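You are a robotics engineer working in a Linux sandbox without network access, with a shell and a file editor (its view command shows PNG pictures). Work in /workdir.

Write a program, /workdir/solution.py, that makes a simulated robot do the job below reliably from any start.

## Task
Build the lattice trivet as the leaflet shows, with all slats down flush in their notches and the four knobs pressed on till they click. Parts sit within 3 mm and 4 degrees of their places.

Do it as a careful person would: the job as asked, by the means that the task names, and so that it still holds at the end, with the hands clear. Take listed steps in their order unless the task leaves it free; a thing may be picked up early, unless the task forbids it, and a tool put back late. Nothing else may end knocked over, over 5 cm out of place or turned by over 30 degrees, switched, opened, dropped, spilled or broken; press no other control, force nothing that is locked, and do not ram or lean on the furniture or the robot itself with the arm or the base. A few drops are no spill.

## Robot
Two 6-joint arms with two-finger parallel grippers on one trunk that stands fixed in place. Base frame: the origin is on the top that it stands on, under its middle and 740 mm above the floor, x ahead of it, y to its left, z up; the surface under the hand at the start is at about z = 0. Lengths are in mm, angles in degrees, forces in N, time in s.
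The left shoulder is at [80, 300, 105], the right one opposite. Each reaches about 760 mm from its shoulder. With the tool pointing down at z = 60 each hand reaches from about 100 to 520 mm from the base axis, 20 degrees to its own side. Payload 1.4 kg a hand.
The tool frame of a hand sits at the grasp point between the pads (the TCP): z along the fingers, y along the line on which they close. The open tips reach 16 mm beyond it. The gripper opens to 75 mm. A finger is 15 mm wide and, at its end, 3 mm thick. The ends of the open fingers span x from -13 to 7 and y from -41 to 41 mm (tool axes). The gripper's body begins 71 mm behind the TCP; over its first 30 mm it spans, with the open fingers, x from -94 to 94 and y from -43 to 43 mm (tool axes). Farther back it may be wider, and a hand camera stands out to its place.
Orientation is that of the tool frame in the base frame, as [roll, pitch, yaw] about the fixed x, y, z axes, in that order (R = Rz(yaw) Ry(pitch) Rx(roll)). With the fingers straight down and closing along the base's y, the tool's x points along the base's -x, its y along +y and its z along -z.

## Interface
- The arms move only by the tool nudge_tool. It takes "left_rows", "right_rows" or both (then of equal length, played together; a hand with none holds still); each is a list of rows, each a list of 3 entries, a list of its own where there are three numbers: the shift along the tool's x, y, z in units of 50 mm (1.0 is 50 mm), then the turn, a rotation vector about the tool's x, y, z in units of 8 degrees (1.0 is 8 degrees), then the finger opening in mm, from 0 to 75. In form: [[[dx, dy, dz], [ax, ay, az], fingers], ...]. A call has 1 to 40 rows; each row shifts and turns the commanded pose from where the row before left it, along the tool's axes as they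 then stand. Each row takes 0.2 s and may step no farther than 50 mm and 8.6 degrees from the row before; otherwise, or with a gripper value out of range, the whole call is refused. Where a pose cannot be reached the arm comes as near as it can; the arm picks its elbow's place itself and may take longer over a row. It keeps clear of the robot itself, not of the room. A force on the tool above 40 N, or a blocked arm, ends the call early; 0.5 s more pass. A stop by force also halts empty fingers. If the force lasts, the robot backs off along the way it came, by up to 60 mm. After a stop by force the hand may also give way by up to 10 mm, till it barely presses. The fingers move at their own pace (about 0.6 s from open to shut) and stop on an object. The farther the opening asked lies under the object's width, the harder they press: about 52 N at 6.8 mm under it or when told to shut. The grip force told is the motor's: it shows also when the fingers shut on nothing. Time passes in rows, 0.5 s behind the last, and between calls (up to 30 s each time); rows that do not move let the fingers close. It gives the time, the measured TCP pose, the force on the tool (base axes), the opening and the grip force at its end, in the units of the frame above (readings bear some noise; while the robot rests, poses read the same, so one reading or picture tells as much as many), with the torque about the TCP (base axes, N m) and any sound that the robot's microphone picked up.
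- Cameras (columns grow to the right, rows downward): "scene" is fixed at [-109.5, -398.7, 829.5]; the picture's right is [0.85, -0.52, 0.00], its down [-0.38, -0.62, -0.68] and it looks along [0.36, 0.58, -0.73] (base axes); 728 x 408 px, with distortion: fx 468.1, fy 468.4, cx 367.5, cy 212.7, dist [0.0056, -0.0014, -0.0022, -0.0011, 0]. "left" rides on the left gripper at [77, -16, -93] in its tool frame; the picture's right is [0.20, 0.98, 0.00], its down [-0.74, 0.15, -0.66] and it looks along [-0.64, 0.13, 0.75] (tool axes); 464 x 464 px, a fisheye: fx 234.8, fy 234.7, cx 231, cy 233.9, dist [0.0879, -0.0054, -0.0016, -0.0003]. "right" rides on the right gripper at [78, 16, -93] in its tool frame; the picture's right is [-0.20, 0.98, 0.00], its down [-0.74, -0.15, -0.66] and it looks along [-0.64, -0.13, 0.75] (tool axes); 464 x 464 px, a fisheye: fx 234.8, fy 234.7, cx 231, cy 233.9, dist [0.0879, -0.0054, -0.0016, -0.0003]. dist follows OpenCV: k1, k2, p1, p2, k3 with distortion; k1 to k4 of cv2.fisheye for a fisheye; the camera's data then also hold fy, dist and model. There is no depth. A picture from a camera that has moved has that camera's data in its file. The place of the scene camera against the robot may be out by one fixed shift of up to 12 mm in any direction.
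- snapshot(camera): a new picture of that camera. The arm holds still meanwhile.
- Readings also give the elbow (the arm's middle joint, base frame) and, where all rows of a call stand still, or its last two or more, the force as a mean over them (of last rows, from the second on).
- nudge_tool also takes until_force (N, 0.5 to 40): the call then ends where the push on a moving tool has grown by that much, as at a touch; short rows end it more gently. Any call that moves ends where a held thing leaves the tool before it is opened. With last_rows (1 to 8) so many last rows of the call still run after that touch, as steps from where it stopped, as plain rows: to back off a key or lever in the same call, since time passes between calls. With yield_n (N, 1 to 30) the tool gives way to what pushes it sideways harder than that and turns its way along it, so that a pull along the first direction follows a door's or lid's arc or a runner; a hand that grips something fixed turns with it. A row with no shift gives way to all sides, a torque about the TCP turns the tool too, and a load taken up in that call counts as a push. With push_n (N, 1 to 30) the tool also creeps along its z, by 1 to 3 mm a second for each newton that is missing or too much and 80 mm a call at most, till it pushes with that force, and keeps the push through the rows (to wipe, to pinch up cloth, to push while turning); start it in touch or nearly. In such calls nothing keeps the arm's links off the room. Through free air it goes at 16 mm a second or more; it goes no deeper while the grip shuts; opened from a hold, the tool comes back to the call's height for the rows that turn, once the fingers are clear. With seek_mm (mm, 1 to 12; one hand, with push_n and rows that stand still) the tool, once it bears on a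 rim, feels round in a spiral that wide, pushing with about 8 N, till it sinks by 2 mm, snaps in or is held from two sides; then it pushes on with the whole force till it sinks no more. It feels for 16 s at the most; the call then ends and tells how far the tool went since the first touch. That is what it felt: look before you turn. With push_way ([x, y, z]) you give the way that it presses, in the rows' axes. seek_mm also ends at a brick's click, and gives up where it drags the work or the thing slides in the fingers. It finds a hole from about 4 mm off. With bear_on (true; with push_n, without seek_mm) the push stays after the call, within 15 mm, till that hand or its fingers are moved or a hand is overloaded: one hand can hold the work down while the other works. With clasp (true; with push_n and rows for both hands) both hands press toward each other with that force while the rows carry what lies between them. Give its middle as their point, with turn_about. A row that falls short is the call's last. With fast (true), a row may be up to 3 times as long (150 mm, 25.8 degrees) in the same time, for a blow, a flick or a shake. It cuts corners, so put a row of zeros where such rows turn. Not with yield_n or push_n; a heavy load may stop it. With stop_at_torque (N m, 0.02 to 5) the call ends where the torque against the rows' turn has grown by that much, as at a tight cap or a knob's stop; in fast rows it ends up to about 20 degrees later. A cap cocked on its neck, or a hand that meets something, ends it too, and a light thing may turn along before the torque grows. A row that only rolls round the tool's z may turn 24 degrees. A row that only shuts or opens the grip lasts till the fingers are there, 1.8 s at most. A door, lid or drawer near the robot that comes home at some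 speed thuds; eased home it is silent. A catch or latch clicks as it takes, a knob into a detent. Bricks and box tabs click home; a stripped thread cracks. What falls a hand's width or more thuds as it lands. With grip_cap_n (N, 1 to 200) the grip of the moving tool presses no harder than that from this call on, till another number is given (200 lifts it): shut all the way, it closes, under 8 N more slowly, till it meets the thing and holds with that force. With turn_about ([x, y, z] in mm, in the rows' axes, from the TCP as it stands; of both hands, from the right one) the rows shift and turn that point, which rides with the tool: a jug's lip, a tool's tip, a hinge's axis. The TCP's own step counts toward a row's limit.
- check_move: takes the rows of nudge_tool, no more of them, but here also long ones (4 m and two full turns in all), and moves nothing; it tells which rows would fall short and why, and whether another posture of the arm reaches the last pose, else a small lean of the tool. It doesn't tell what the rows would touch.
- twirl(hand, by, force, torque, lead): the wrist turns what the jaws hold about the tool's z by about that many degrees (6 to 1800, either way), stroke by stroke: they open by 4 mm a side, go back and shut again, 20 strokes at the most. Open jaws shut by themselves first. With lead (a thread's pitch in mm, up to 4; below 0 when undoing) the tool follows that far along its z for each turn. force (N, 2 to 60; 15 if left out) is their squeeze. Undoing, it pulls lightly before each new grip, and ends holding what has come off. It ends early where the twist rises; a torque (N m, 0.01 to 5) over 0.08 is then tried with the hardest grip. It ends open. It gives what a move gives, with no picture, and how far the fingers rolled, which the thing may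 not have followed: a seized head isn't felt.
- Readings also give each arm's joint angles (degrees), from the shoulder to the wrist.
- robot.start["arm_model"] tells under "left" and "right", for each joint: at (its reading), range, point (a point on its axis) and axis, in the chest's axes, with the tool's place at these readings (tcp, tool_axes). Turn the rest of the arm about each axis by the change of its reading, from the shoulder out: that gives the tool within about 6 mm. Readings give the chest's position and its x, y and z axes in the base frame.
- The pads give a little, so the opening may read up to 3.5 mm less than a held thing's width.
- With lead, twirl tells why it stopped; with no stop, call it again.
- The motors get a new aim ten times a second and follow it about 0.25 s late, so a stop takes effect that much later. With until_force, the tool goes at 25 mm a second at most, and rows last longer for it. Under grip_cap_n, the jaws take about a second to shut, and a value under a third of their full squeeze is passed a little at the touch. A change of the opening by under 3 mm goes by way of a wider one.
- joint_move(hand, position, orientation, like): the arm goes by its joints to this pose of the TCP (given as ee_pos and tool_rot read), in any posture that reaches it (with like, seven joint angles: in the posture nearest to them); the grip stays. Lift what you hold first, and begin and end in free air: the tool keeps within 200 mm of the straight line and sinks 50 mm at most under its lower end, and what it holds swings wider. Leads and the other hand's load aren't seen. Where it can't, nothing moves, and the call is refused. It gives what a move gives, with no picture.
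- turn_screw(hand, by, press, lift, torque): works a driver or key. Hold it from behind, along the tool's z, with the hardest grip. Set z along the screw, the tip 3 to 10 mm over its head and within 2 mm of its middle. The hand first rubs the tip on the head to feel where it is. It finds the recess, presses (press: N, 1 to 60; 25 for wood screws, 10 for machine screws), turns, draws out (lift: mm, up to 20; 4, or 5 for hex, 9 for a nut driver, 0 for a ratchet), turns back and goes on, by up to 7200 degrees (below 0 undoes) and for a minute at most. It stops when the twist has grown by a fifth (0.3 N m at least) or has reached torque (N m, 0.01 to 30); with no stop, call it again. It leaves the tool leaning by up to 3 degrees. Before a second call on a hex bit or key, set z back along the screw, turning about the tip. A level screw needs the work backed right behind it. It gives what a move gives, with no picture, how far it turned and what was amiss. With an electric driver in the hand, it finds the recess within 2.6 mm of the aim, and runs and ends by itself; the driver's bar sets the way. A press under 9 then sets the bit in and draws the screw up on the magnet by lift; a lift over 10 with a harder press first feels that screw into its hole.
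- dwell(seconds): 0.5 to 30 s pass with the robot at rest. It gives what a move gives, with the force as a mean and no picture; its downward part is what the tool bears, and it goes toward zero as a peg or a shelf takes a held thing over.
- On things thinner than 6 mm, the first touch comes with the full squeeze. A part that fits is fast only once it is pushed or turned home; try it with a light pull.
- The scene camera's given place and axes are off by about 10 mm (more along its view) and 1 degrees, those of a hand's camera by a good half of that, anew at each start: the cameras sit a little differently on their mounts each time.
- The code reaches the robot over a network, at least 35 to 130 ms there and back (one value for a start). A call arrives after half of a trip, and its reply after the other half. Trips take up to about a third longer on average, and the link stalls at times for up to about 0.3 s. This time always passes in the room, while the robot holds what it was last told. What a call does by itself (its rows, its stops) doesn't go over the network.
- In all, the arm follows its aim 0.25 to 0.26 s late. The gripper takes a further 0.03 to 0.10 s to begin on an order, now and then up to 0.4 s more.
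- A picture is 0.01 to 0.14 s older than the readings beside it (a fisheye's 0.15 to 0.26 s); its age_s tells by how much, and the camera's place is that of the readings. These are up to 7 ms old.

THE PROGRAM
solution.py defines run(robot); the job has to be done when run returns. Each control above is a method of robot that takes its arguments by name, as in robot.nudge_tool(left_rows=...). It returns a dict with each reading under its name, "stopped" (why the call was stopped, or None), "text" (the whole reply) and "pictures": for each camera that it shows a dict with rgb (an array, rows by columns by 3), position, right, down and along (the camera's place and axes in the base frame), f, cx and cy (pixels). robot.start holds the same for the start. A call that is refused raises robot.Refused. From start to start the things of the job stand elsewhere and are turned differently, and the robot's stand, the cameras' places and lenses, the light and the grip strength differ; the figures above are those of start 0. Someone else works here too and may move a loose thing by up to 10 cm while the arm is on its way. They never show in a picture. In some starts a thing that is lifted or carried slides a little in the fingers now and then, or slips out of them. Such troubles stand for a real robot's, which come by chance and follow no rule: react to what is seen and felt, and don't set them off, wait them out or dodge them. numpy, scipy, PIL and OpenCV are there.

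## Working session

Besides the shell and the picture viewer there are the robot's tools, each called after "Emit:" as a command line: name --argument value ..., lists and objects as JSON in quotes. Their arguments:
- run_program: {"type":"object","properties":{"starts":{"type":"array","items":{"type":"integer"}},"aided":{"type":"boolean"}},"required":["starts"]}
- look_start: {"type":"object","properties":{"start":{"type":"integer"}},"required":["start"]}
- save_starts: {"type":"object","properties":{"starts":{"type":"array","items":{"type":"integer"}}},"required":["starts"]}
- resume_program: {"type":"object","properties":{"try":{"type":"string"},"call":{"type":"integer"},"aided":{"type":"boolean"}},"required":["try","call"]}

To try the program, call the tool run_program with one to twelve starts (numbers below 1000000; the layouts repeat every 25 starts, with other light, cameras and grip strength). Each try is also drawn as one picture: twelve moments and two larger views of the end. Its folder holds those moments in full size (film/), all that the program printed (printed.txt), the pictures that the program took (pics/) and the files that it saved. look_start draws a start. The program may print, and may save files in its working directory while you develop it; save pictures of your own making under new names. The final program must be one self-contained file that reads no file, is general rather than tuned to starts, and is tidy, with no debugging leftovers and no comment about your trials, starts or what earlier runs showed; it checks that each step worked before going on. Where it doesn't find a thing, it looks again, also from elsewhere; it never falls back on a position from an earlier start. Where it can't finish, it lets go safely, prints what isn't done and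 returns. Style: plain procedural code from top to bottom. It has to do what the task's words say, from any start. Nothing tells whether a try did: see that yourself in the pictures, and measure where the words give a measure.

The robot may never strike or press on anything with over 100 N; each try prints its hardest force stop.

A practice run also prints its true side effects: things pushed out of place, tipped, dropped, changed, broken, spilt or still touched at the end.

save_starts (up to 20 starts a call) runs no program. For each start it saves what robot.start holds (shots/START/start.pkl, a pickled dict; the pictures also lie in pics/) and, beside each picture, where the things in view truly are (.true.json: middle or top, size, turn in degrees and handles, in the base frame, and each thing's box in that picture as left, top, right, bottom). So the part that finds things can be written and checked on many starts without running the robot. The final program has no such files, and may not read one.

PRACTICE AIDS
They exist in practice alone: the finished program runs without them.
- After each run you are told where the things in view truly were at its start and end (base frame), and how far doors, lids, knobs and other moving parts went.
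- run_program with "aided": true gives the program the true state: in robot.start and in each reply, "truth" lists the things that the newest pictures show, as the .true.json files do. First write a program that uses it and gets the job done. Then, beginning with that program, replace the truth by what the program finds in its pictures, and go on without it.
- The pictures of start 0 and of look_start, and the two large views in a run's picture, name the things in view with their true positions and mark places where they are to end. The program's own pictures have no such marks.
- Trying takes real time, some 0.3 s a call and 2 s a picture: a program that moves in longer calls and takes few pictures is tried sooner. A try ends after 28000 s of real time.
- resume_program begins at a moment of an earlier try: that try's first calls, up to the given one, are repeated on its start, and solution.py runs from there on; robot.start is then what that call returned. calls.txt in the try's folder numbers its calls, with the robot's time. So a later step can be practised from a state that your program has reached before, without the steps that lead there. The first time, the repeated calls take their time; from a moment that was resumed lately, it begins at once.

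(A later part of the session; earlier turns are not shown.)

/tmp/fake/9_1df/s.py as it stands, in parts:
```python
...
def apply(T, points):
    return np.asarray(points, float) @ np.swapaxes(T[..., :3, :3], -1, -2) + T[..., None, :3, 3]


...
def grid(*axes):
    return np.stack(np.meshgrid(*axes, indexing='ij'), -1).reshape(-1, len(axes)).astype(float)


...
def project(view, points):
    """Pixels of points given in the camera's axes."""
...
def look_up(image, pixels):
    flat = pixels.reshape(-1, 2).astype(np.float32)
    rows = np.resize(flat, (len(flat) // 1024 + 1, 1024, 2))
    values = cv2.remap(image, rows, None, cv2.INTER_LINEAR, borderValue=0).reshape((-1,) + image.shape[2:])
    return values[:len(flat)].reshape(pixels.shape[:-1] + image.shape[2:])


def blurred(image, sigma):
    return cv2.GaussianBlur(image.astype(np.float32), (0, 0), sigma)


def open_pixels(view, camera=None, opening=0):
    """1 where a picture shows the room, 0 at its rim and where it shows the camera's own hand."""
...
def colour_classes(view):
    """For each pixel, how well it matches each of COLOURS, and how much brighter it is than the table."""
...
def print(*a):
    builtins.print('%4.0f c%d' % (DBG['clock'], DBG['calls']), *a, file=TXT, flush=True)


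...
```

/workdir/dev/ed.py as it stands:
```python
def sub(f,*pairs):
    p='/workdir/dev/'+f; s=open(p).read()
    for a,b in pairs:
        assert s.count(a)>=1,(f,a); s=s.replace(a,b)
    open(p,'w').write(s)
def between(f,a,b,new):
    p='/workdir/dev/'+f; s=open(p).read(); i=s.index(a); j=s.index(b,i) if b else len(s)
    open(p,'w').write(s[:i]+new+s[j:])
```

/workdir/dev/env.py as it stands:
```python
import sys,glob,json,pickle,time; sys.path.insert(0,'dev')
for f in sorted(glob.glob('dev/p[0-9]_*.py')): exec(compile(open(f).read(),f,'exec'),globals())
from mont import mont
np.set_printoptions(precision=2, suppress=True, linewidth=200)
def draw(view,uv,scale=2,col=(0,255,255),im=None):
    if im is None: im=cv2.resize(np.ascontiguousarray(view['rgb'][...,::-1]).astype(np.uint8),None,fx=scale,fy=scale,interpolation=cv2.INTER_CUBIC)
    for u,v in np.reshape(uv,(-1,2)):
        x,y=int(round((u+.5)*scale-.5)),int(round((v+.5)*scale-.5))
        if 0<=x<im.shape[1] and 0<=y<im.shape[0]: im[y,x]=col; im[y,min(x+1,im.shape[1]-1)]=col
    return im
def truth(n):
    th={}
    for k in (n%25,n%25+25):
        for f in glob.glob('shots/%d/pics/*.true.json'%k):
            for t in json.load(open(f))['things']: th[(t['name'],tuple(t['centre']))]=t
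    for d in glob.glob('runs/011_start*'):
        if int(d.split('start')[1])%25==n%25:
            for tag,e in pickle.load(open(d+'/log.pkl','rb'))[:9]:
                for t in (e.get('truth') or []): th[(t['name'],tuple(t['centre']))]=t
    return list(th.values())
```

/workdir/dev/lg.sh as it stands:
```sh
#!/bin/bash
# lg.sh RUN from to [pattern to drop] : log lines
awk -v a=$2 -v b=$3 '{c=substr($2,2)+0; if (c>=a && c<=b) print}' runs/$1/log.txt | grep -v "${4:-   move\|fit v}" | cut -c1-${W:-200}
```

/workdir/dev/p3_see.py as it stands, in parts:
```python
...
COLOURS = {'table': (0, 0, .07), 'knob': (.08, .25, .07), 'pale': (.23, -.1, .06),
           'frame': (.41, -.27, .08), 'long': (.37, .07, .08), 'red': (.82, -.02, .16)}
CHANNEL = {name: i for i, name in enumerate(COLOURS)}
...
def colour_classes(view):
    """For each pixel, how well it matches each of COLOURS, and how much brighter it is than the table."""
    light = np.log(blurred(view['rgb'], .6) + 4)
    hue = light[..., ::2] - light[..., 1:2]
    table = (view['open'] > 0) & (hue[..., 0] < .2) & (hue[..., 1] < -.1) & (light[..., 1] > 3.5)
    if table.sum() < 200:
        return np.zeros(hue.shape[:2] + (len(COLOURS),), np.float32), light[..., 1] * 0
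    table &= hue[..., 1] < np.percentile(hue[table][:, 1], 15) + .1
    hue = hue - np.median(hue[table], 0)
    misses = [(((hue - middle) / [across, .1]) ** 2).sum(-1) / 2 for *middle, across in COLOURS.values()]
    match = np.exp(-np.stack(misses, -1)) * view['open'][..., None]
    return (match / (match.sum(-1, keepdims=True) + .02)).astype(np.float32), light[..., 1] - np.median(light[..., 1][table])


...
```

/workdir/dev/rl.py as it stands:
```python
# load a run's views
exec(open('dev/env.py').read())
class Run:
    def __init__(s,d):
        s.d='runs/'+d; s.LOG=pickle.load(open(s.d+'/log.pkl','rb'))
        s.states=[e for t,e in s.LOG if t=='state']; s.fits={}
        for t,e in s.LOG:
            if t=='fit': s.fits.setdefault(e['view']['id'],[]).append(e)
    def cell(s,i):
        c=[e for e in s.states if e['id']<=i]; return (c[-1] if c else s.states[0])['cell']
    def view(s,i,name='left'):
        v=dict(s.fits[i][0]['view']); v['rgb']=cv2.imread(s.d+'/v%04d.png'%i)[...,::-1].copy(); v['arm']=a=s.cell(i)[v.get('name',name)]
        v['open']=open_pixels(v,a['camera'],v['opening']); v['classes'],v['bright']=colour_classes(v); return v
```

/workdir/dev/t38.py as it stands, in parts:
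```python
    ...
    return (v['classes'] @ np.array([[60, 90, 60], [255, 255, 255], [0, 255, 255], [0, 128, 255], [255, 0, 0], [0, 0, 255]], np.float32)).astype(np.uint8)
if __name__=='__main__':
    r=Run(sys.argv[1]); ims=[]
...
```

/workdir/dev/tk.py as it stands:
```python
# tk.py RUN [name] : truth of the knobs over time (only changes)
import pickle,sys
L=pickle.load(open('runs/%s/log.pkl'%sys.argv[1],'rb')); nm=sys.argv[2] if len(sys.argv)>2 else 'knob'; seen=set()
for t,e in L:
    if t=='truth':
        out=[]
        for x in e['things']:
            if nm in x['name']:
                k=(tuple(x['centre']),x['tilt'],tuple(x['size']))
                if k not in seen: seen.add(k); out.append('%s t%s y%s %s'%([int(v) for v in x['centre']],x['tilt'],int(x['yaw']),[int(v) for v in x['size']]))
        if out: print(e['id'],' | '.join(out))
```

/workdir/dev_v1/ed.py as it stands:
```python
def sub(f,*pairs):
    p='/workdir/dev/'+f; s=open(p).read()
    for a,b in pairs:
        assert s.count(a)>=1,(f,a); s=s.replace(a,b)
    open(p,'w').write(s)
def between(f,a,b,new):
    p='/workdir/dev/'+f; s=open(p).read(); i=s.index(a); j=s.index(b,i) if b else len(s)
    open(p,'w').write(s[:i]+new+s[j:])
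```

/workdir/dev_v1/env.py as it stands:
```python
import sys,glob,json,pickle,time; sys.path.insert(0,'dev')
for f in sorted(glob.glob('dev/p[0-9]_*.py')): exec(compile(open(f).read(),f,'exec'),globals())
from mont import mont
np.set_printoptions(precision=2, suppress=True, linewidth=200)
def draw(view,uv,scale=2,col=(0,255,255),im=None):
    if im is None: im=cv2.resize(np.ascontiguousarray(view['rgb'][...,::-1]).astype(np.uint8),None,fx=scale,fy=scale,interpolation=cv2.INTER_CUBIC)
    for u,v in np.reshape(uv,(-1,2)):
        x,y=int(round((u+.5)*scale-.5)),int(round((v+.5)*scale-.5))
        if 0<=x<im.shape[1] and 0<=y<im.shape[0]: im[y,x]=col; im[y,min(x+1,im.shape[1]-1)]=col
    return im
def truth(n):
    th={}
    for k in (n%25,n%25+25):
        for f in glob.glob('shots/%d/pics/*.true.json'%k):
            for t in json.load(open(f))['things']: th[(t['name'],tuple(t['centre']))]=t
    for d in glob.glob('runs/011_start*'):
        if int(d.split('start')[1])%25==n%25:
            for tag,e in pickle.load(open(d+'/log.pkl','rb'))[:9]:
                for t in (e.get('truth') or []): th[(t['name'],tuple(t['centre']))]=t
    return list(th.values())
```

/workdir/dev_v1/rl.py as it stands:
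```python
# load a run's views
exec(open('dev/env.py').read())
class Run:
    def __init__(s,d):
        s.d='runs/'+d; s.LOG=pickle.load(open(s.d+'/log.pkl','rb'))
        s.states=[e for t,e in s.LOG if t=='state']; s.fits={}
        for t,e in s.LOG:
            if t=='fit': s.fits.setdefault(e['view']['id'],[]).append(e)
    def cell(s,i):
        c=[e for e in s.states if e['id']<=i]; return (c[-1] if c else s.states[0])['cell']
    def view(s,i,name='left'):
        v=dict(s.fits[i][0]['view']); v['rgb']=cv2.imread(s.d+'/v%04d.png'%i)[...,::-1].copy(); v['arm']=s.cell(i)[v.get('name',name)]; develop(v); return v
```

View /workdir/dev/a.png

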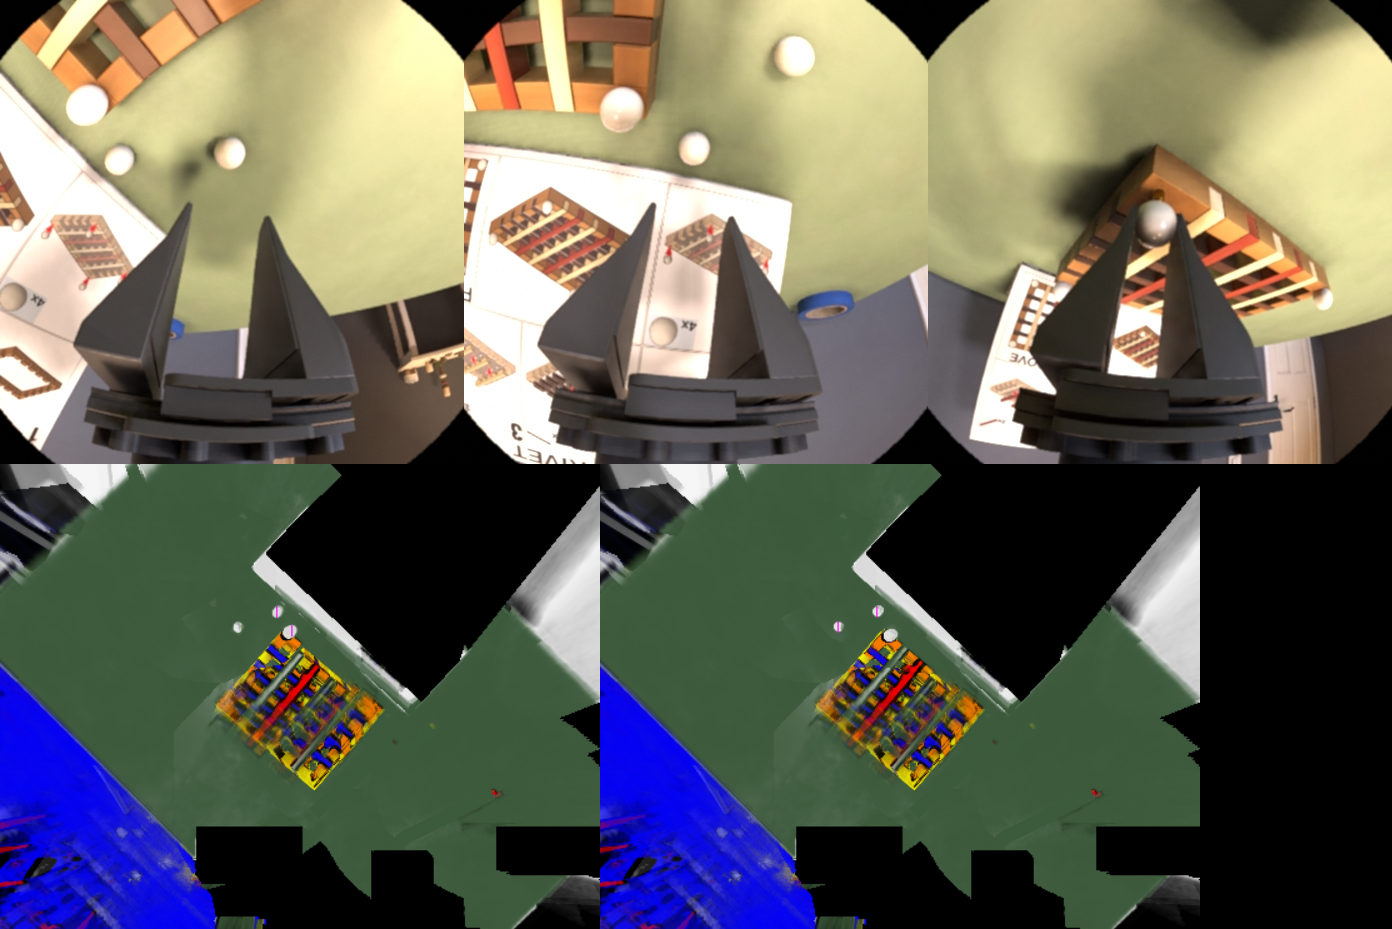

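```bash
cd /workdir; export OMP_NUM_THREADS=1 OPENBLAS_NUM_THREADS=1; cat > dev/t39.py <<'E'
# pixel samples of pale slats' tops and the table beside them
exec(open('dev/rl.py').read())
import glob,re
out=[]
for d in sorted(glob.glob('runs/01[56]_start*')):
    r=Run(d[5:]); ids=sorted({int(l.split()[1][1:]) for l in open(d+'/log.txt') if 'colour pale' in l and float(l.split()[4])>.3})
    rows=[]
    for i in ids:
        try: v=r.view(i)
        except Exception as e: continue
        f=max(r.fits[i],key=lambda e:e['hits'] if abs(np.ptp(e['pts'][:,1].astype(float))-12)<2 else 0)
        T=f['T']; z=(v['pose']@T)[2,3]
        if abs(z)>6: continue
        P=project(v,apply(T,grid(np.arange(-90,91,6),[0],[20]))); ok=look_up(v['open'],P)>.99
        light=np.log(blurred(v['rgb'],.6)+4); hue=light[...,::2]-light[...,1:2]
        tab=v['classes'][...,0]>.8; med=np.median(hue[tab],0)
        rgb=look_up(v['rgb'].astype(np.float32),P)[ok]
        rows.append(np.column_stack([rgb,look_up(hue,P)[ok]-med,look_up(v['bright'],P)[ok],look_up(v['classes'],P)[ok][:,[0,1,2]]]))
        out.append((d[5:],i))
    if rows:
        a=np.vstack(rows); bad=a[:,8]<.5
        print(d[5:],len(a),'bad %.2f'%bad.mean(),'clipR %.2f clipG %.2f'%((a[:,0]>248).mean(),(a[:,1]>248).mean()),'good',np.median(a[~bad][:,:6],0),'bad',np.median(a[bad][:,:8],0) if bad.any() else '')
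pickle.dump(out,open('/tmp/pale_views.pkl','wb'))
E
python3 dev/t39.py
```

```text
015_start0 185 bad 0.00 clipR 0.00 clipG 0.00 good [153.68 117.89  77.97   0.25  -0.07   0.04] bad 
015_start1 179 bad 0.00 clipR 0.00 clipG 0.00 good [137.34 101.13  62.94   0.26  -0.1   -0.04] bad 
015_start10 234 bad 0.00 clipR 0.00 clipG 0.00 good [138.18 106.65  70.42   0.26  -0.09   0.1 ] bad 
015_start13 117 bad 0.01 clipR 0.01 clipG 0.00 good [153.49 113.56  73.92   0.24  -0.08  -0.08] bad [89.57 83.66 58.49  0.03  0.   -0.46  0.94  0.03]
015_start2 177 bad 0.01 clipR 0.00 clipG 0.00 good [161.93 119.49  78.25   0.25  -0.1    0.03] bad [234.94 193.72 143.57   0.14   0.01   0.53   0.36   0.11]
015_start20 173 bad 0.02 clipR 0.00 clipG 0.00 good [159.13 124.82  84.2    0.25  -0.08  -0.03] bad [241.94 215.79 164.22   0.13   0.01   0.5    0.51   0.13]
015_start21 93 bad 0.63 clipR 0.00 clipG 0.00 good [171.9  132.65  83.63   0.26  -0.1    0.28] bad [175.22 152.57 131.2    0.17   0.16   0.36   0.03   0.75]
015_start23 120 bad 0.00 clipR 0.03 clipG 0.00 good [140.71 103.54  69.31   0.26  -0.09  -0.15] bad 
015_start3 117 bad 0.00 clipR 0.00 clipG 0.00 good [150.56 115.77  75.     0.25  -0.09   0.1 ] bad 
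015_start5 169 bad 0.00 clipR 0.00 clipG 0.00 good [142.94 105.94  69.98   0.25  -0.08   0.02] bad 
015_start7 117 bad 0.00 clipR 0.27 clipG 0.00 good [197.38 150.16 101.22   0.24  -0.08   0.15] bad 
015_start8 175 bad 0.00 clipR 0.00 clipG 0.00 good [137.09  99.31  63.25   0.28  -0.12  -0.03] bad 
016_start11 172 bad 0.00 clipR 0.00 clipG 0.00 good [161.6  120.25  78.19   0.26  -0.1    0.03] bad 
016_start12 171 bad 0.02 clipR 0.13 clipG 0.00 good [181.54 139.66  89.72   0.24  -0.06   0.07] bad [254.92 224.14 164.33   0.14   0.     0.55   0.39   0.09]
016_start14 130 bad 0.12 clipR 0.11 clipG 0.00 good [181.67 135.01  85.18   0.27  -0.12  -0.07] bad [144.19 143.19 103.09  -0.02  -0.01   0.03   0.97   0.01]
016_start16 198 bad 0.01 clipR 0.06 clipG 0.00 good [155.51 116.52  77.93   0.26  -0.09  -0.1 ] bad [255.   229.56 166.42   0.1   -0.02   0.19   0.73   0.05]
016_start17 274 bad 0.07 clipR 0.25 clipG 0.00 good [177.28 137.31  93.97   0.25  -0.08  -0.03] bad [254.68 240.14 167.21   0.07  -0.05   0.46   0.91   0.02]
016_start18 248 bad 0.03 clipR 0.11 clipG 0.00 good [175.72 134.67  85.     0.25  -0.09   0.07] bad [243.67 211.2  153.49   0.13   0.01   0.44   0.47   0.1 ]
016_start19 269 bad 0.00 clipR 0.00 clipG 0.00 good [139.6  106.    66.32   0.26  -0.09   0.01] bad [75.46 54.   27.84  0.34 -0.24 -0.72  0.    0.  ]
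016_start22 186 bad 0.03 clipR 0.19 clipG 0.00 good [189.48 138.59  88.81   0.26  -0.09   0.07] bad [254.93 226.34 148.72   0.07  -0.07   0.49   0.89   0.02]
016_start24 178 bad 0.00 clipR 0.00 clipG 0.00 good [133.93 101.26  68.7    0.26  -0.08  -0.14] bad 
016_start4 190 bad 0.01 clipR 0.03 clipG 0.00 good [159.43 115.8   75.91   0.24  -0.07  -0.1 ] bad [254.75 216.28 156.31   0.1    0.     0.5    0.75   0.09]
016_start6 168 bad 0.00 clipR 0.05 clipG 0.00 good [158.8  118.62  78.77   0.25  -0.08   0.  ] bad 
016_start9 244 bad 0.13 clipR 0.00 clipG 0.00 good [195.03 150.01  93.15   0.25  -0.09   0.18] bad [173.47 160.57 123.83   0.09   0.03   0.2    0.66   0.2 ]
```

```bash
cd /workdir; export OMP_NUM_THREADS=1 OPENBLAS_NUM_THREADS=1; cat > dev/t40.py <<'E'
exec(open('dev/rl.py').read())
PAL=np.array([[60, 90, 60], [255, 255, 255], [0, 255, 255], [0, 128, 255], [255, 0, 0], [0, 0, 255]], np.float32)
def raw(run,i,name='left'):
    r=Run(run); v=dict(next(iter(r.fits.values()))[0]['view']); v['rgb']=cv2.imread(r.d+'/v%04d.png'%i)[...,::-1].copy(); a=r.cell(i)[name]
    v['open']=open_pixels(v,a['camera'],r.fits[i][0]['view']['opening'] if i in r.fits else 75); v['classes'],v['bright']=colour_classes(v); return v
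if __name__=='__main__':
    rows=[]
    items=[a.split(':') for a in sys.argv[1:]]
    ims=[]
    for run,i in items:
        v=raw(run,int(i)); a=v['rgb'][:330,:,::-1].copy(); cv2.putText(a,run[4:]+' '+i,(2,14),0,.5,(0,255,255),1)
        ims.append(np.vstack([a,(v['classes']@PAL).astype(np.uint8)[:330]]))
    while len(ims)%4: ims.append(ims[0]*0)
    cv2.imwrite('dev/a.png',np.vstack([np.hstack(ims[k:k+4]) for k in range(0,len(ims),4)]))
E
python3 -c "
import pickle; o=pickle.load(open('/tmp/pale_views.pkl','rb')); print([(a,b) for a,b in o if a in ('015_start21','016_start9','016_start17')])"; W=170 dev/lg.sh 016_start22 236 243 | cut -c1-170;  W=170 dev/lg.sh 016_start9 300 306; python3 dev/tk.py 016_start22 short | head -1; python3 dev/tk.py 016_start9 short | head -1
```

```text
[('015_start21', 253), ('015_start21', 258), ('015_start21', 261), ('016_start17', 166), ('016_start17', 168), ('016_start17', 188), ('016_start17', 190), ('016_start17', 216), ('016_start17', 219), ('016_start17', 222), ('016_start17', 225), ('016_start17', 227), ('016_start9', 198), ('016_start9', 201), ('016_start9', 203), ('016_start9', 255), ('016_start9', 257), ('016_start9', 285), ('016_start9', 287), ('016_start9', 426), ('016_start9', 428)]
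 437 c237   MISS [-0.66 -0.42  3.24  0.   -0.74 -0.06] frame (335,202,50) load [-36.86   0.32  24.67   0.03   0.1   -0.29]
 443 c239   MISS [-0.37 -0.53  3.03  0.18 -0.48 -0.14] frame (335,203,50) load [-36.85   0.32  24.67   0.02   0.21  -0.24]
 448 c242       colour pale 0.64 seen 1.00
 448 c242 PLACED pale [ 0.16  0.19  0.79 -0.08 -0.67  0.01]
 448 c242 BUILT pale
 448 c242 plan_fetch TROUBLE no pale part is in sight and within reach
 448 c242 pale part: no pale part is in sight and within reach
 448 c243    parts r(122,-98,118)1.03 r(202,95,132)0.75 k(572,312,0)1.08 k(705,320,0)0.98 k(495,272,0)0.90 k(532,242,0)0.87 cpu 0.6
 609 c300   MISS [-0.25 -0.16 12.87 -0.06  0.33  0.03] frame (310,139,-85) load [-33.5    0.12  18.8    0.05  14.86  -0.28]
 614 c302   MISS [-0.76 -0.27 12.78 -0.59 -0.34 -0.06] frame (310,140,-85) load [-33.48   0.08  18.84   0.03  15.2   -0.24]
 622 c306       colour pale 0.41 seen 0.78
 622 c306 PLACED pale [-0.05 -0.04  0.05  0.02 -0.01 -0.  ]
 622 c306 BUILT pale
 622 c306 plan_fetch TROUBLE no pale part is in sight and within reach
 622 c306 pale part: no pale part is in sight and within reach
7 [147, -14, 10] t0 y-48 [200, 12, 20] | [210, 93, 10] t0 y-48 [200, 12, 20] | [234, 10, 10] t0 y-43 [200, 12, 20] | [132, -89, 10] t0 y-63 [200, 12, 20] | [185, 6, 10] t0 y-49 [200, 12, 20]
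7 [292, -159, 10] t0 y-1 [200, 12, 20] | [265, -35, 10] t0 y9 [200, 12, 20] | [259, -87, 10] t0 y2 [200, 12, 20] | [217, -231, 10] t0 y-22 [200, 12, 20] | [273, -123, 10] t0 y0 [200, 12, 20]
```

```bash
cd /workdir; export OMP_NUM_THREADS=1 OPENBLAS_NUM_THREADS=1; python3 dev/t40.py 015_start21:253 015_start21:258 016_start9:285 016_start9:426 016_start17:219 016_start22:242 016_start22:221 016_start9:306 2>&1 | tail -3; ls runs/016_start22/v02[12]*
```

```text
    r=Run(run); v=dict(next(iter(r.fits.values()))[0]['view']); v['rgb']=cv2.imread(r.d+'/v%04d.png'%i)[...,::-1].copy(); a=r.cell(i)[name]
                                                                         ~~~~~~~~~~~~~~~~~~~~~~~~~~~~~~^^^^^^^^^^
TypeError: 'NoneType' object is not subscriptable
runs/016_start22/v0210.png
runs/016_start22/v0212.png
runs/016_start22/v0214.png
runs/016_start22/v0217.png
runs/016_start22/v0220.png
runs/016_start22/v0223.png
runs/016_start22/v0225.png
```

View /workdir/dev/a.png

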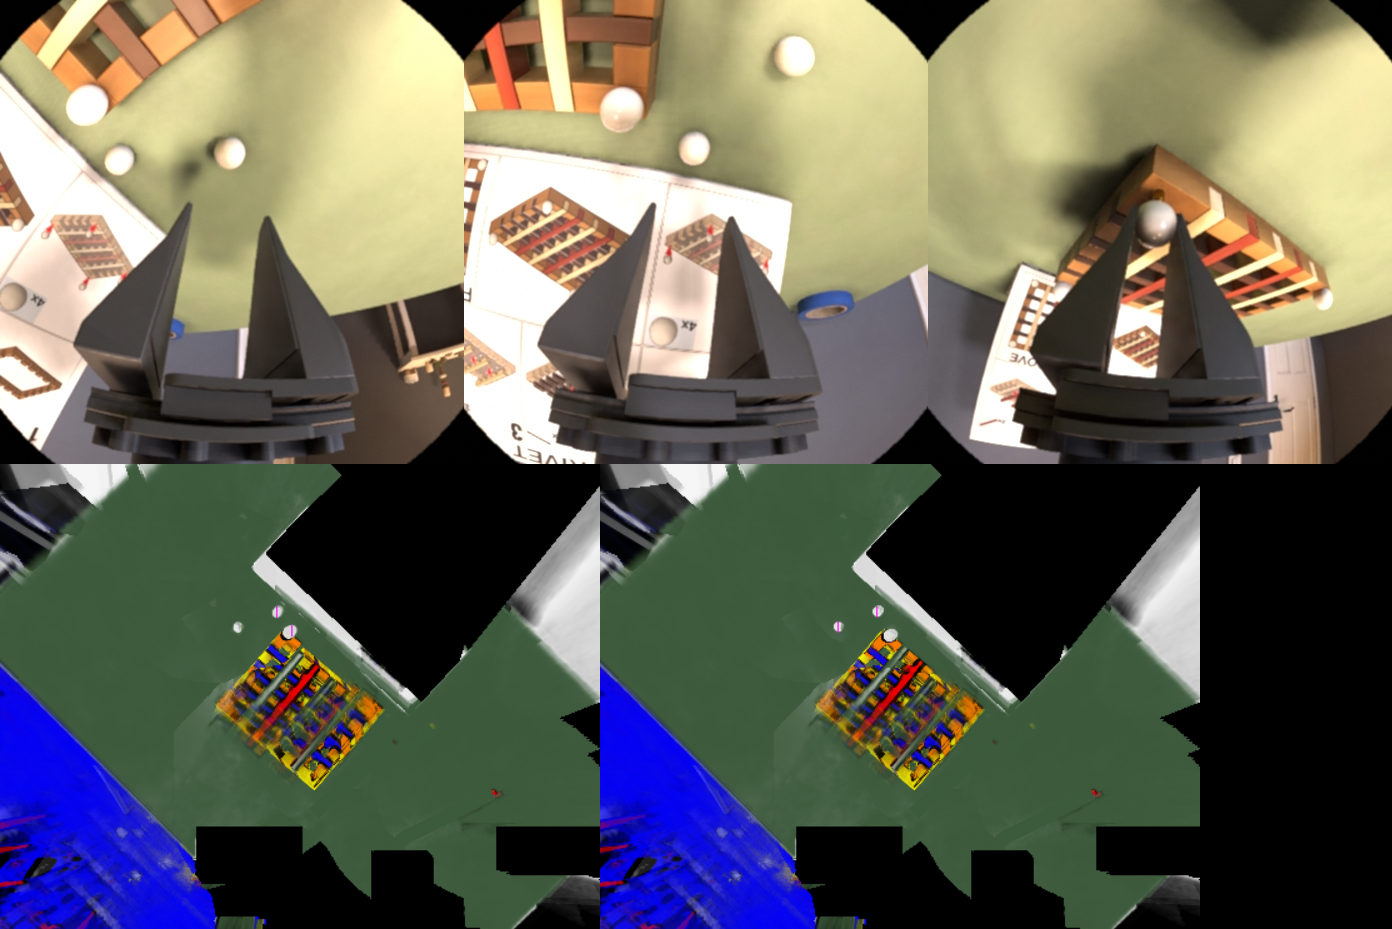

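```bash
cd /workdir; export OMP_NUM_THREADS=1 OPENBLAS_NUM_THREADS=1; ls runs/016_start9/m0[23]* | tr '\n' ' ' | sed 's/runs.016_start9.//g'; python3 dev/t40.py 015_start21:253 015_start21:258 016_start9:285 016_start9:426 016_start17:219 016_start22:243 016_start22:223 016_start9:255 2>&1 | tail -3
```

```text
m0201.png m0242.png m0245.png m0249.png m0252.png m0255.png m0285.png m0307.png m0334.png m0351.png m0380.png m0397.png 
```

View /workdir/dev/a.png

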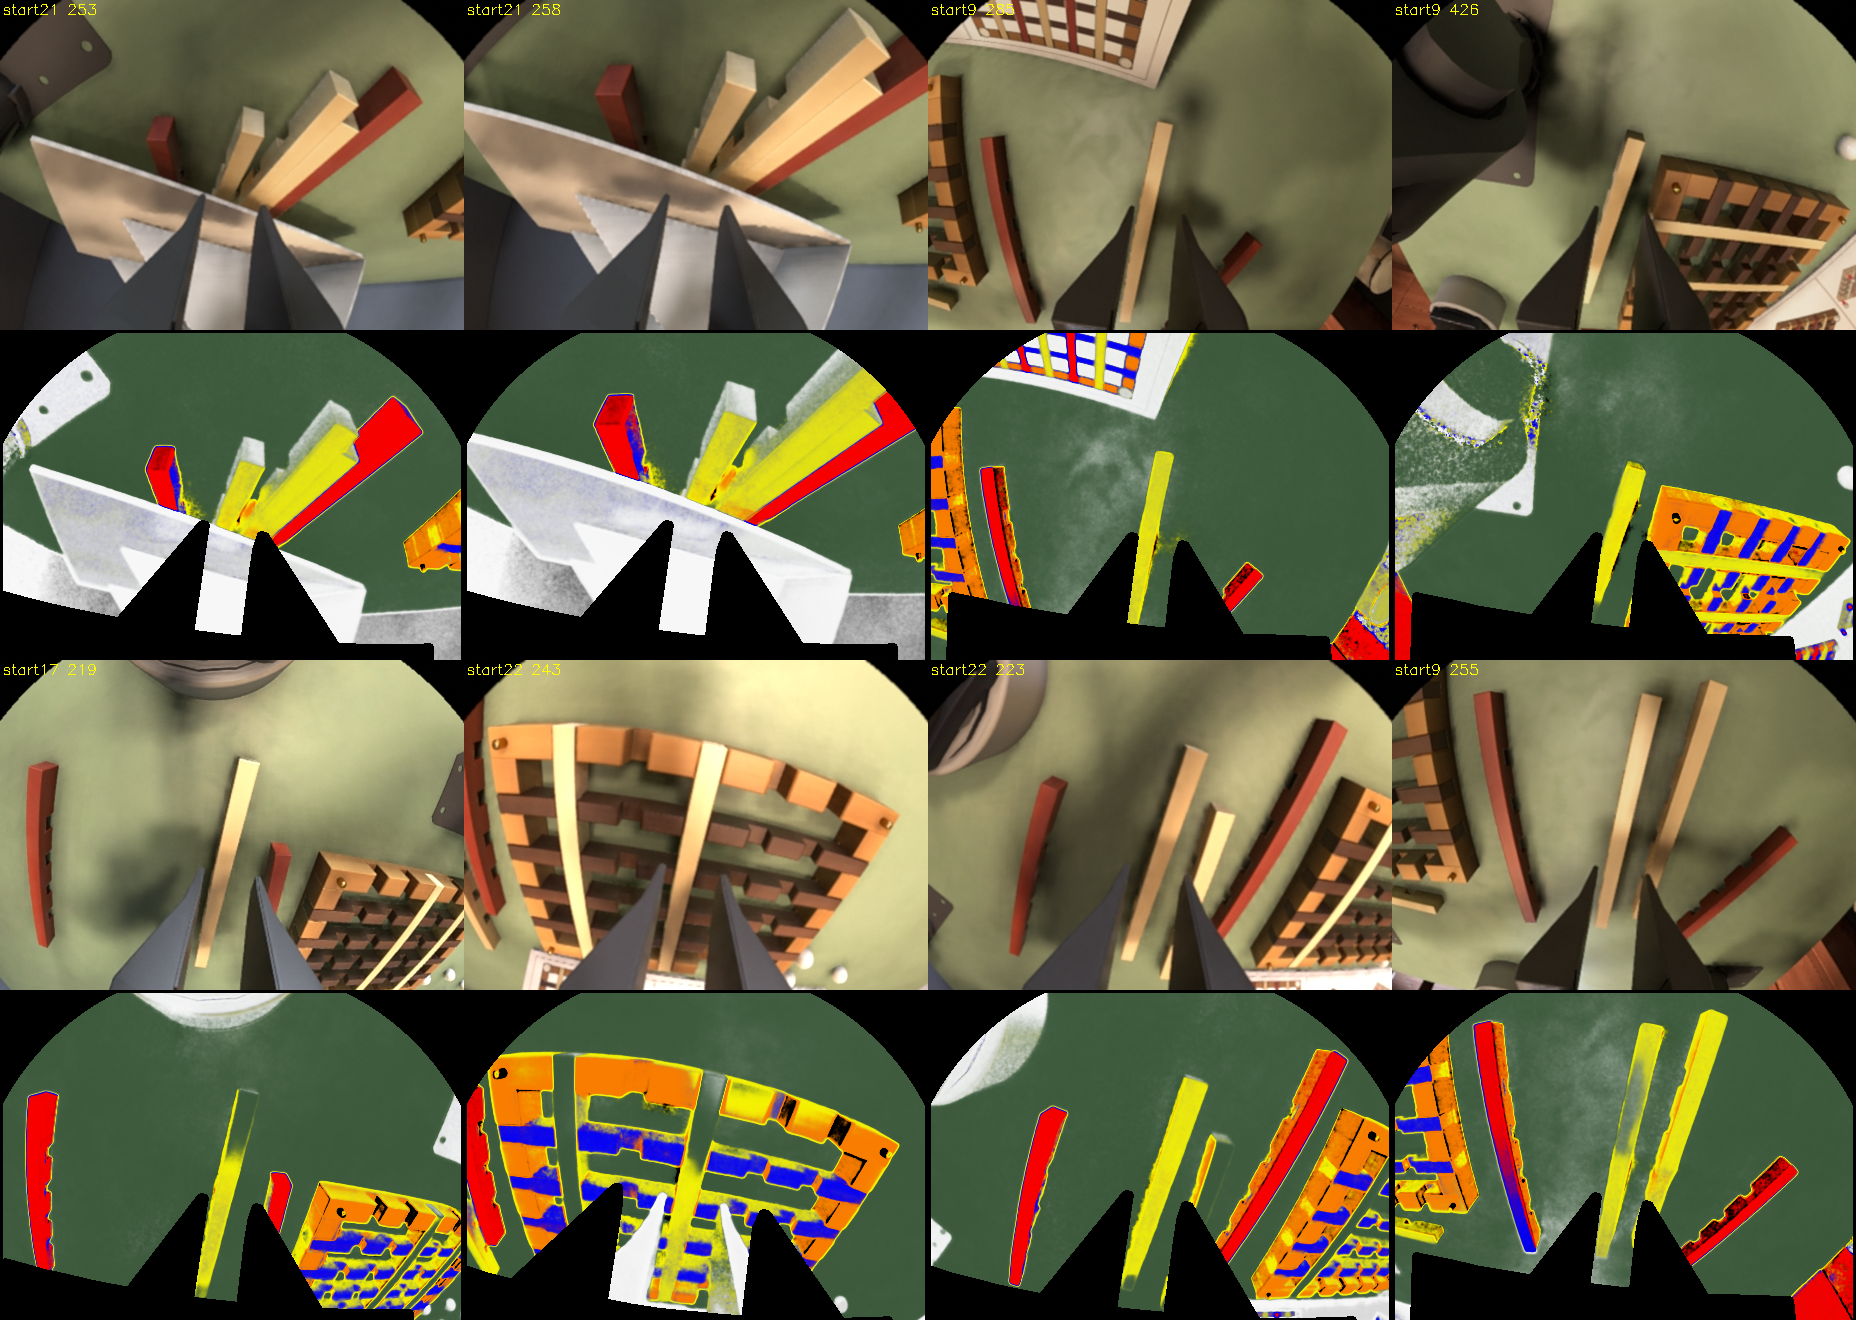

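```bash
cd /workdir; export OMP_NUM_THREADS=1 OPENBLAS_NUM_THREADS=1; cp -r dev dev_v3; python3 - <<'E'
exec(open('dev/ed.py').read())
sub('dev/p3_see.py',('''    """For each pixel, how well it matches each of COLOURS, and how much brighter it is than the table."""
''','''    """For each pixel, how well it matches each of COLOURS, and how much brighter it is than the table.

    Glare bleaches a pale slat to the table's hue, but it stays brighter than what lies on both sides of it.
    """
'''),('''    return (match / (match.sum(-1, keepdims=True) + .02)).astype(np.float32), light[..., 1] - np.median(light[..., 1][table])
''','''    bright = light[..., 1] - np.median(light[..., 1][table])
    ridge = cv2.morphologyEx(light[..., 2], cv2.MORPH_TOPHAT, np.ones((33, 33)))
    bleached = (ridge > .1) & (bright > .2) & ((hue[..., 0] > .08) | (view['rgb'][..., 0] > 245))
    match[bleached, CHANNEL['pale']] += match[bleached, CHANNEL['table']]
    match[bleached, CHANNEL['table']] = 0
    return (match / (match.sum(-1, keepdims=True) + .02)).astype(np.float32), bright
'''))
E
cat dev/env.py | head -20; python3 dev/t40.py 016_start14:149 016_start22:451 016_start22:591 016_start9:426 016_start17:219 016_start22:243 016_start22:223 016_start9:255 2>&1 | tail -3
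```

```text
import sys,glob,json,pickle,time; sys.path.insert(0,'dev')
for f in sorted(glob.glob('dev/p[0-9]_*.py')): exec(compile(open(f).read(),f,'exec'),globals())
from mont import mont
np.set_printoptions(precision=2, suppress=True, linewidth=200)
def draw(view,uv,scale=2,col=(0,255,255),im=None):
    if im is None: im=cv2.resize(np.ascontiguousarray(view['rgb'][...,::-1]).astype(np.uint8),None,fx=scale,fy=scale,interpolation=cv2.INTER_CUBIC)
    for u,v in np.reshape(uv,(-1,2)):
        x,y=int(round((u+.5)*scale-.5)),int(round((v+.5)*scale-.5))
        if 0<=x<im.shape[1] and 0<=y<im.shape[0]: im[y,x]=col; im[y,min(x+1,im.shape[1]-1)]=col
    return im
def truth(n):
    th={}
    for k in (n%25,n%25+25):
        for f in glob.glob('shots/%d/pics/*.true.json'%k):
            for t in json.load(open(f))['things']: th[(t['name'],tuple(t['centre']))]=t
    for d in glob.glob('runs/011_start*'):
        if int(d.split('start')[1])%25==n%25:
            for tag,e in pickle.load(open(d+'/log.pkl','rb'))[:9]:
                for t in (e.get('truth') or []): th[(t['name'],tuple(t['centre']))]=t
    return list(th.values())Traceback (most recent call last):
  File "<stdin>", line 2, in <module>
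  File "<string>", line 2, in sub
FileNotFoundError: [Errno 2] No such file or directory: '/workdir/dev/dev/p3_see.py'
```

View /workdir/dev/a.png

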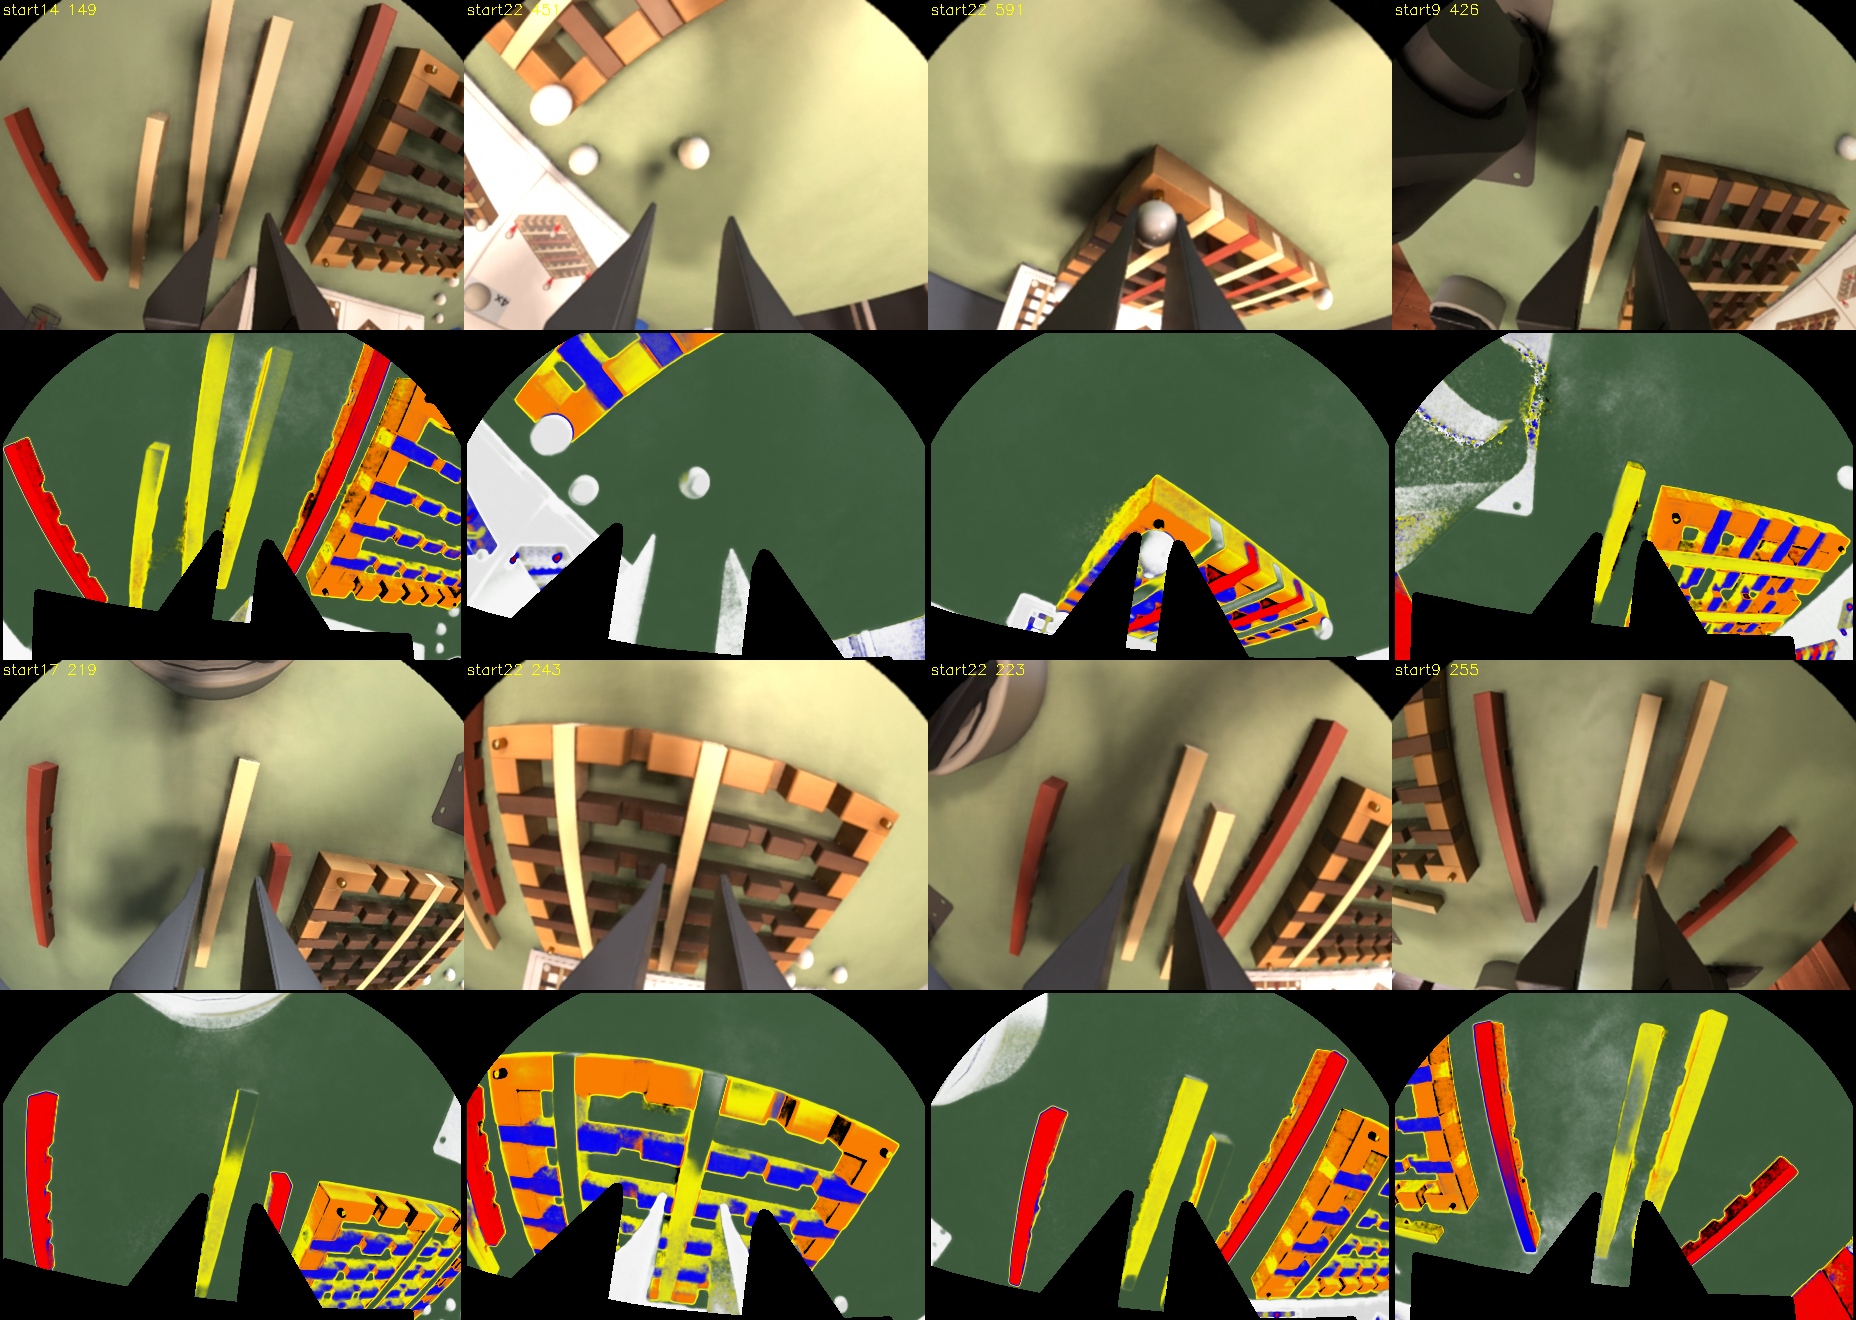

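```bash
cd /workdir; export OMP_NUM_THREADS=1 OPENBLAS_NUM_THREADS=1; cat dev/ed.py; python3 - <<'E'
exec(open('dev/ed.py').read())
sub('p3_see.py',('''    """For each pixel, how well it matches each of COLOURS, and how much brighter it is than the table."""
''','''    """For each pixel, how well it matches each of COLOURS, and how much brighter it is than the table.

    Glare bleaches a pale slat to the table's hue, but it stays brighter than what lies on both sides of it.
    """
'''),('''    return (match / (match.sum(-1, keepdims=True) + .02)).astype(np.float32), light[..., 1] - np.median(light[..., 1][table])
''','''    bright = light[..., 1] - np.median(light[..., 1][table])
    ridge = cv2.morphologyEx(light[..., 2], cv2.MORPH_TOPHAT, np.ones((33, 33)))
    bleached = (ridge > .1) & (bright > .2) & ((hue[..., 0] > .08) | (view['rgb'][..., 0] > 245))
    match[bleached, CHANNEL['pale']] += match[bleached, CHANNEL['table']]
    match[bleached, CHANNEL['table']] = 0
    return (match / (match.sum(-1, keepdims=True) + .02)).astype(np.float32), bright
'''))
E
python3 dev/t40.py 016_start14:149 016_start22:451 016_start22:591 016_start9:426 016_start17:219 016_start22:243 016_start22:223 016_start9:255 2>&1 | tail -3; python3 -c "
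import cv2; a=cv2.imread('dev/a.png'); import numpy as np; cv2.imwrite('dev/a.png',cv2.resize(np.vstack([a[330:660],a[990:]]),None,fx=.75,fy=.75,interpolation=cv2.INTER_AREA))"
```

```text
def sub(f,*pairs):
    p='/workdir/dev/'+f; s=open(p).read()
    for a,b in pairs:
        assert s.count(a)>=1,(f,a); s=s.replace(a,b)
    open(p,'w').write(s)
def between(f,a,b,new):
    p='/workdir/dev/'+f; s=open(p).read(); i=s.index(a); j=s.index(b,i) if b else len(s)
    open(p,'w').write(s[:i]+new+s[j:])
```

View /workdir/dev/a.png

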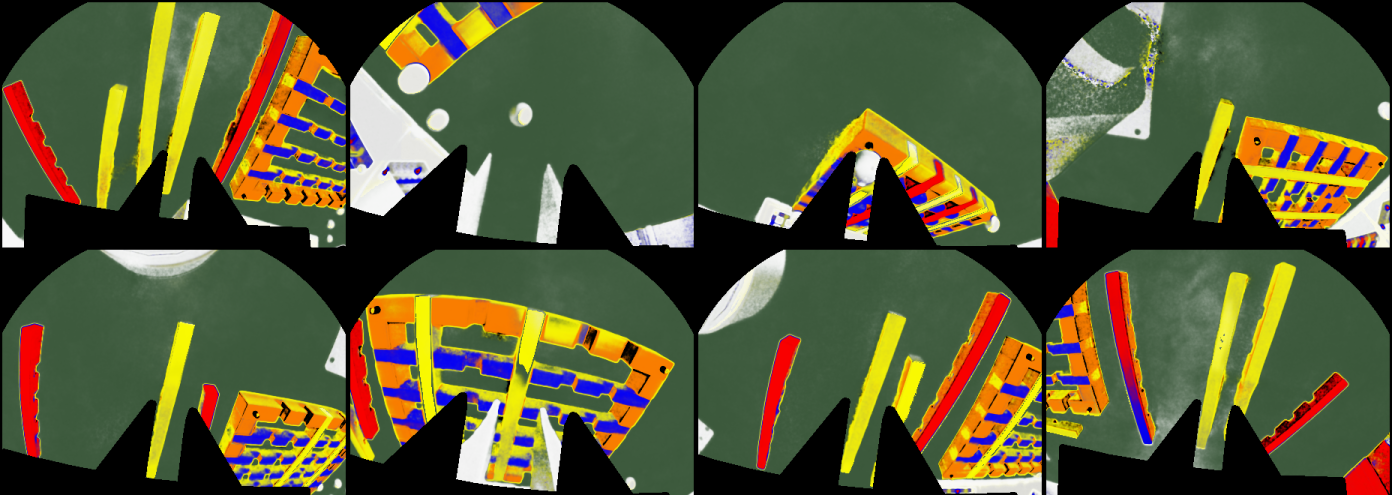

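```bash
cd /workdir; python3 dev/tk.py 016_start9 short | tail -n +2| awk '$1>220 && $1<430' | cut -c1-100 | head -22; for s in 11 12; do python3 dev/tk.py 016_start$s long | head -1; done; W=200 dev/lg.sh 016_start11 100 175 "   move\|fit v\|MISS\|HEIGHT\|colour" | cut -c1-160; ls runs/016_start12/m01[0-9]* | tr '\n' ' '
```

```text
221 [230, 209, 28] t1 y5 [200, 12, 20]
223 [230, 209, 27] t1 y5 [200, 12, 20]
227 [229, 208, 27] t10 y5 [200, 12, 20]
236 [225, 208, 59] t14 y6 [200, 12, 20]
238 [223, 208, 42] t15 y6 [200, 12, 20]
242 [156, 203, 58] t16 y-87 [200, 12, 20]
245 [164, 158, 57] t15 y-92 [200, 12, 20]
252 [163, 166, 10] t0 y-92 [200, 12, 20]
264 [296, 212, 59] t1 y-175 [200, 12, 20]
266 [296, 215, 41] t1 y-174 [200, 12, 20]
268 [296, 214, 42] t1 y-175 [200, 12, 20]
270 [293, 215, 40] t1 y-174 [200, 12, 20]
272 [296, 213, 43] t1 y-175 [200, 12, 20]
274 [296, 216, 43] t1 y-174 [200, 12, 20]
276 [294, 215, 41] t1 y-174 [200, 12, 20]
279 [294, 215, 18] t0 y-174 [200, 12, 20]
295 [303, 140, 61] t1 y-174 [200, 12, 20]
297 [303, 139, 44] t1 y-174 [200, 12, 20]
300 [302, 139, 31] t1 y-174 [200, 12, 20] | [295, 215, 18] t0 y-174 [200, 12, 20]
302 [301, 139, 30] t0 y-174 [200, 12, 20]
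306 [302, 139, 18] t0 y-174 [200, 12, 20] | [295, 214, 18] t0 y-174 [200, 12, 20]
7 [94, 516, 10] t0 y-103 [250, 12, 20] | [183, 506, 10] t0 y-105 [250, 12, 20] | [265, 525, 10] t0 y-95 [250, 12, 20] | [317, 509, 10] t0 y-92 [250, 12, 20]
7 [145, 545, 10] t0 y-109 [250, 12, 20] | [220, 534, 10] t0 y-92 [250, 12, 20] | [281, 550, 10] t0 y-91 [250, 12, 20] | [318, 515, 10] t0 y-87 [250, 12, 20]
 256 c123 PLACED long [-0.46  0.04 -0.76 -0.02 -0.55 -0.07]
 256 c123 BUILT long
 256 c123 plan_fetch TROUBLE no long part is in sight and within reach
 256 c123 long part: no long part is in sight and within reach
 256 c124    parts p(235,28,5)0.88 p(332,-58,175)0.65 p(292,-20,0)0.64 r(285,72,0)1.00 r(222,-130,25)0.60 k(385,410,0)1.15 k(375,455,0)1.15 k(460,505,0)1.13 k(4
 299 c148 survey TROUBLE the left camera does not show the frame
 299 c148 long part: the left camera does not show the frame
 345 c175    parts l(112,525,78)0.78 p(238,22,5)0.76 p(338,-62,175)0.61 p(298,-25,2)0.48 r(288,68,0)0.99 r(200,-142,22)0.67 k(388,412,0)1.17 k(378,458,0)1.17 k(
 345 c175 KNOWN left [ 0.02  0.28 -0.93 -4.17  3.45  5.99  0.23  0.09 -0.55] cam [-8.45  5.29  1.11 -0.42  0.03 -0.04] frame (271,233,94) leaflet (464,234,-7) c
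 345 c175 PLAN long left (112,525,78) x-19/l0 cost 3 True cpu 0.0
runs/016_start12/m0132.png runs/016_start12/m0183.png runs/016_start12/m0186.png 
```

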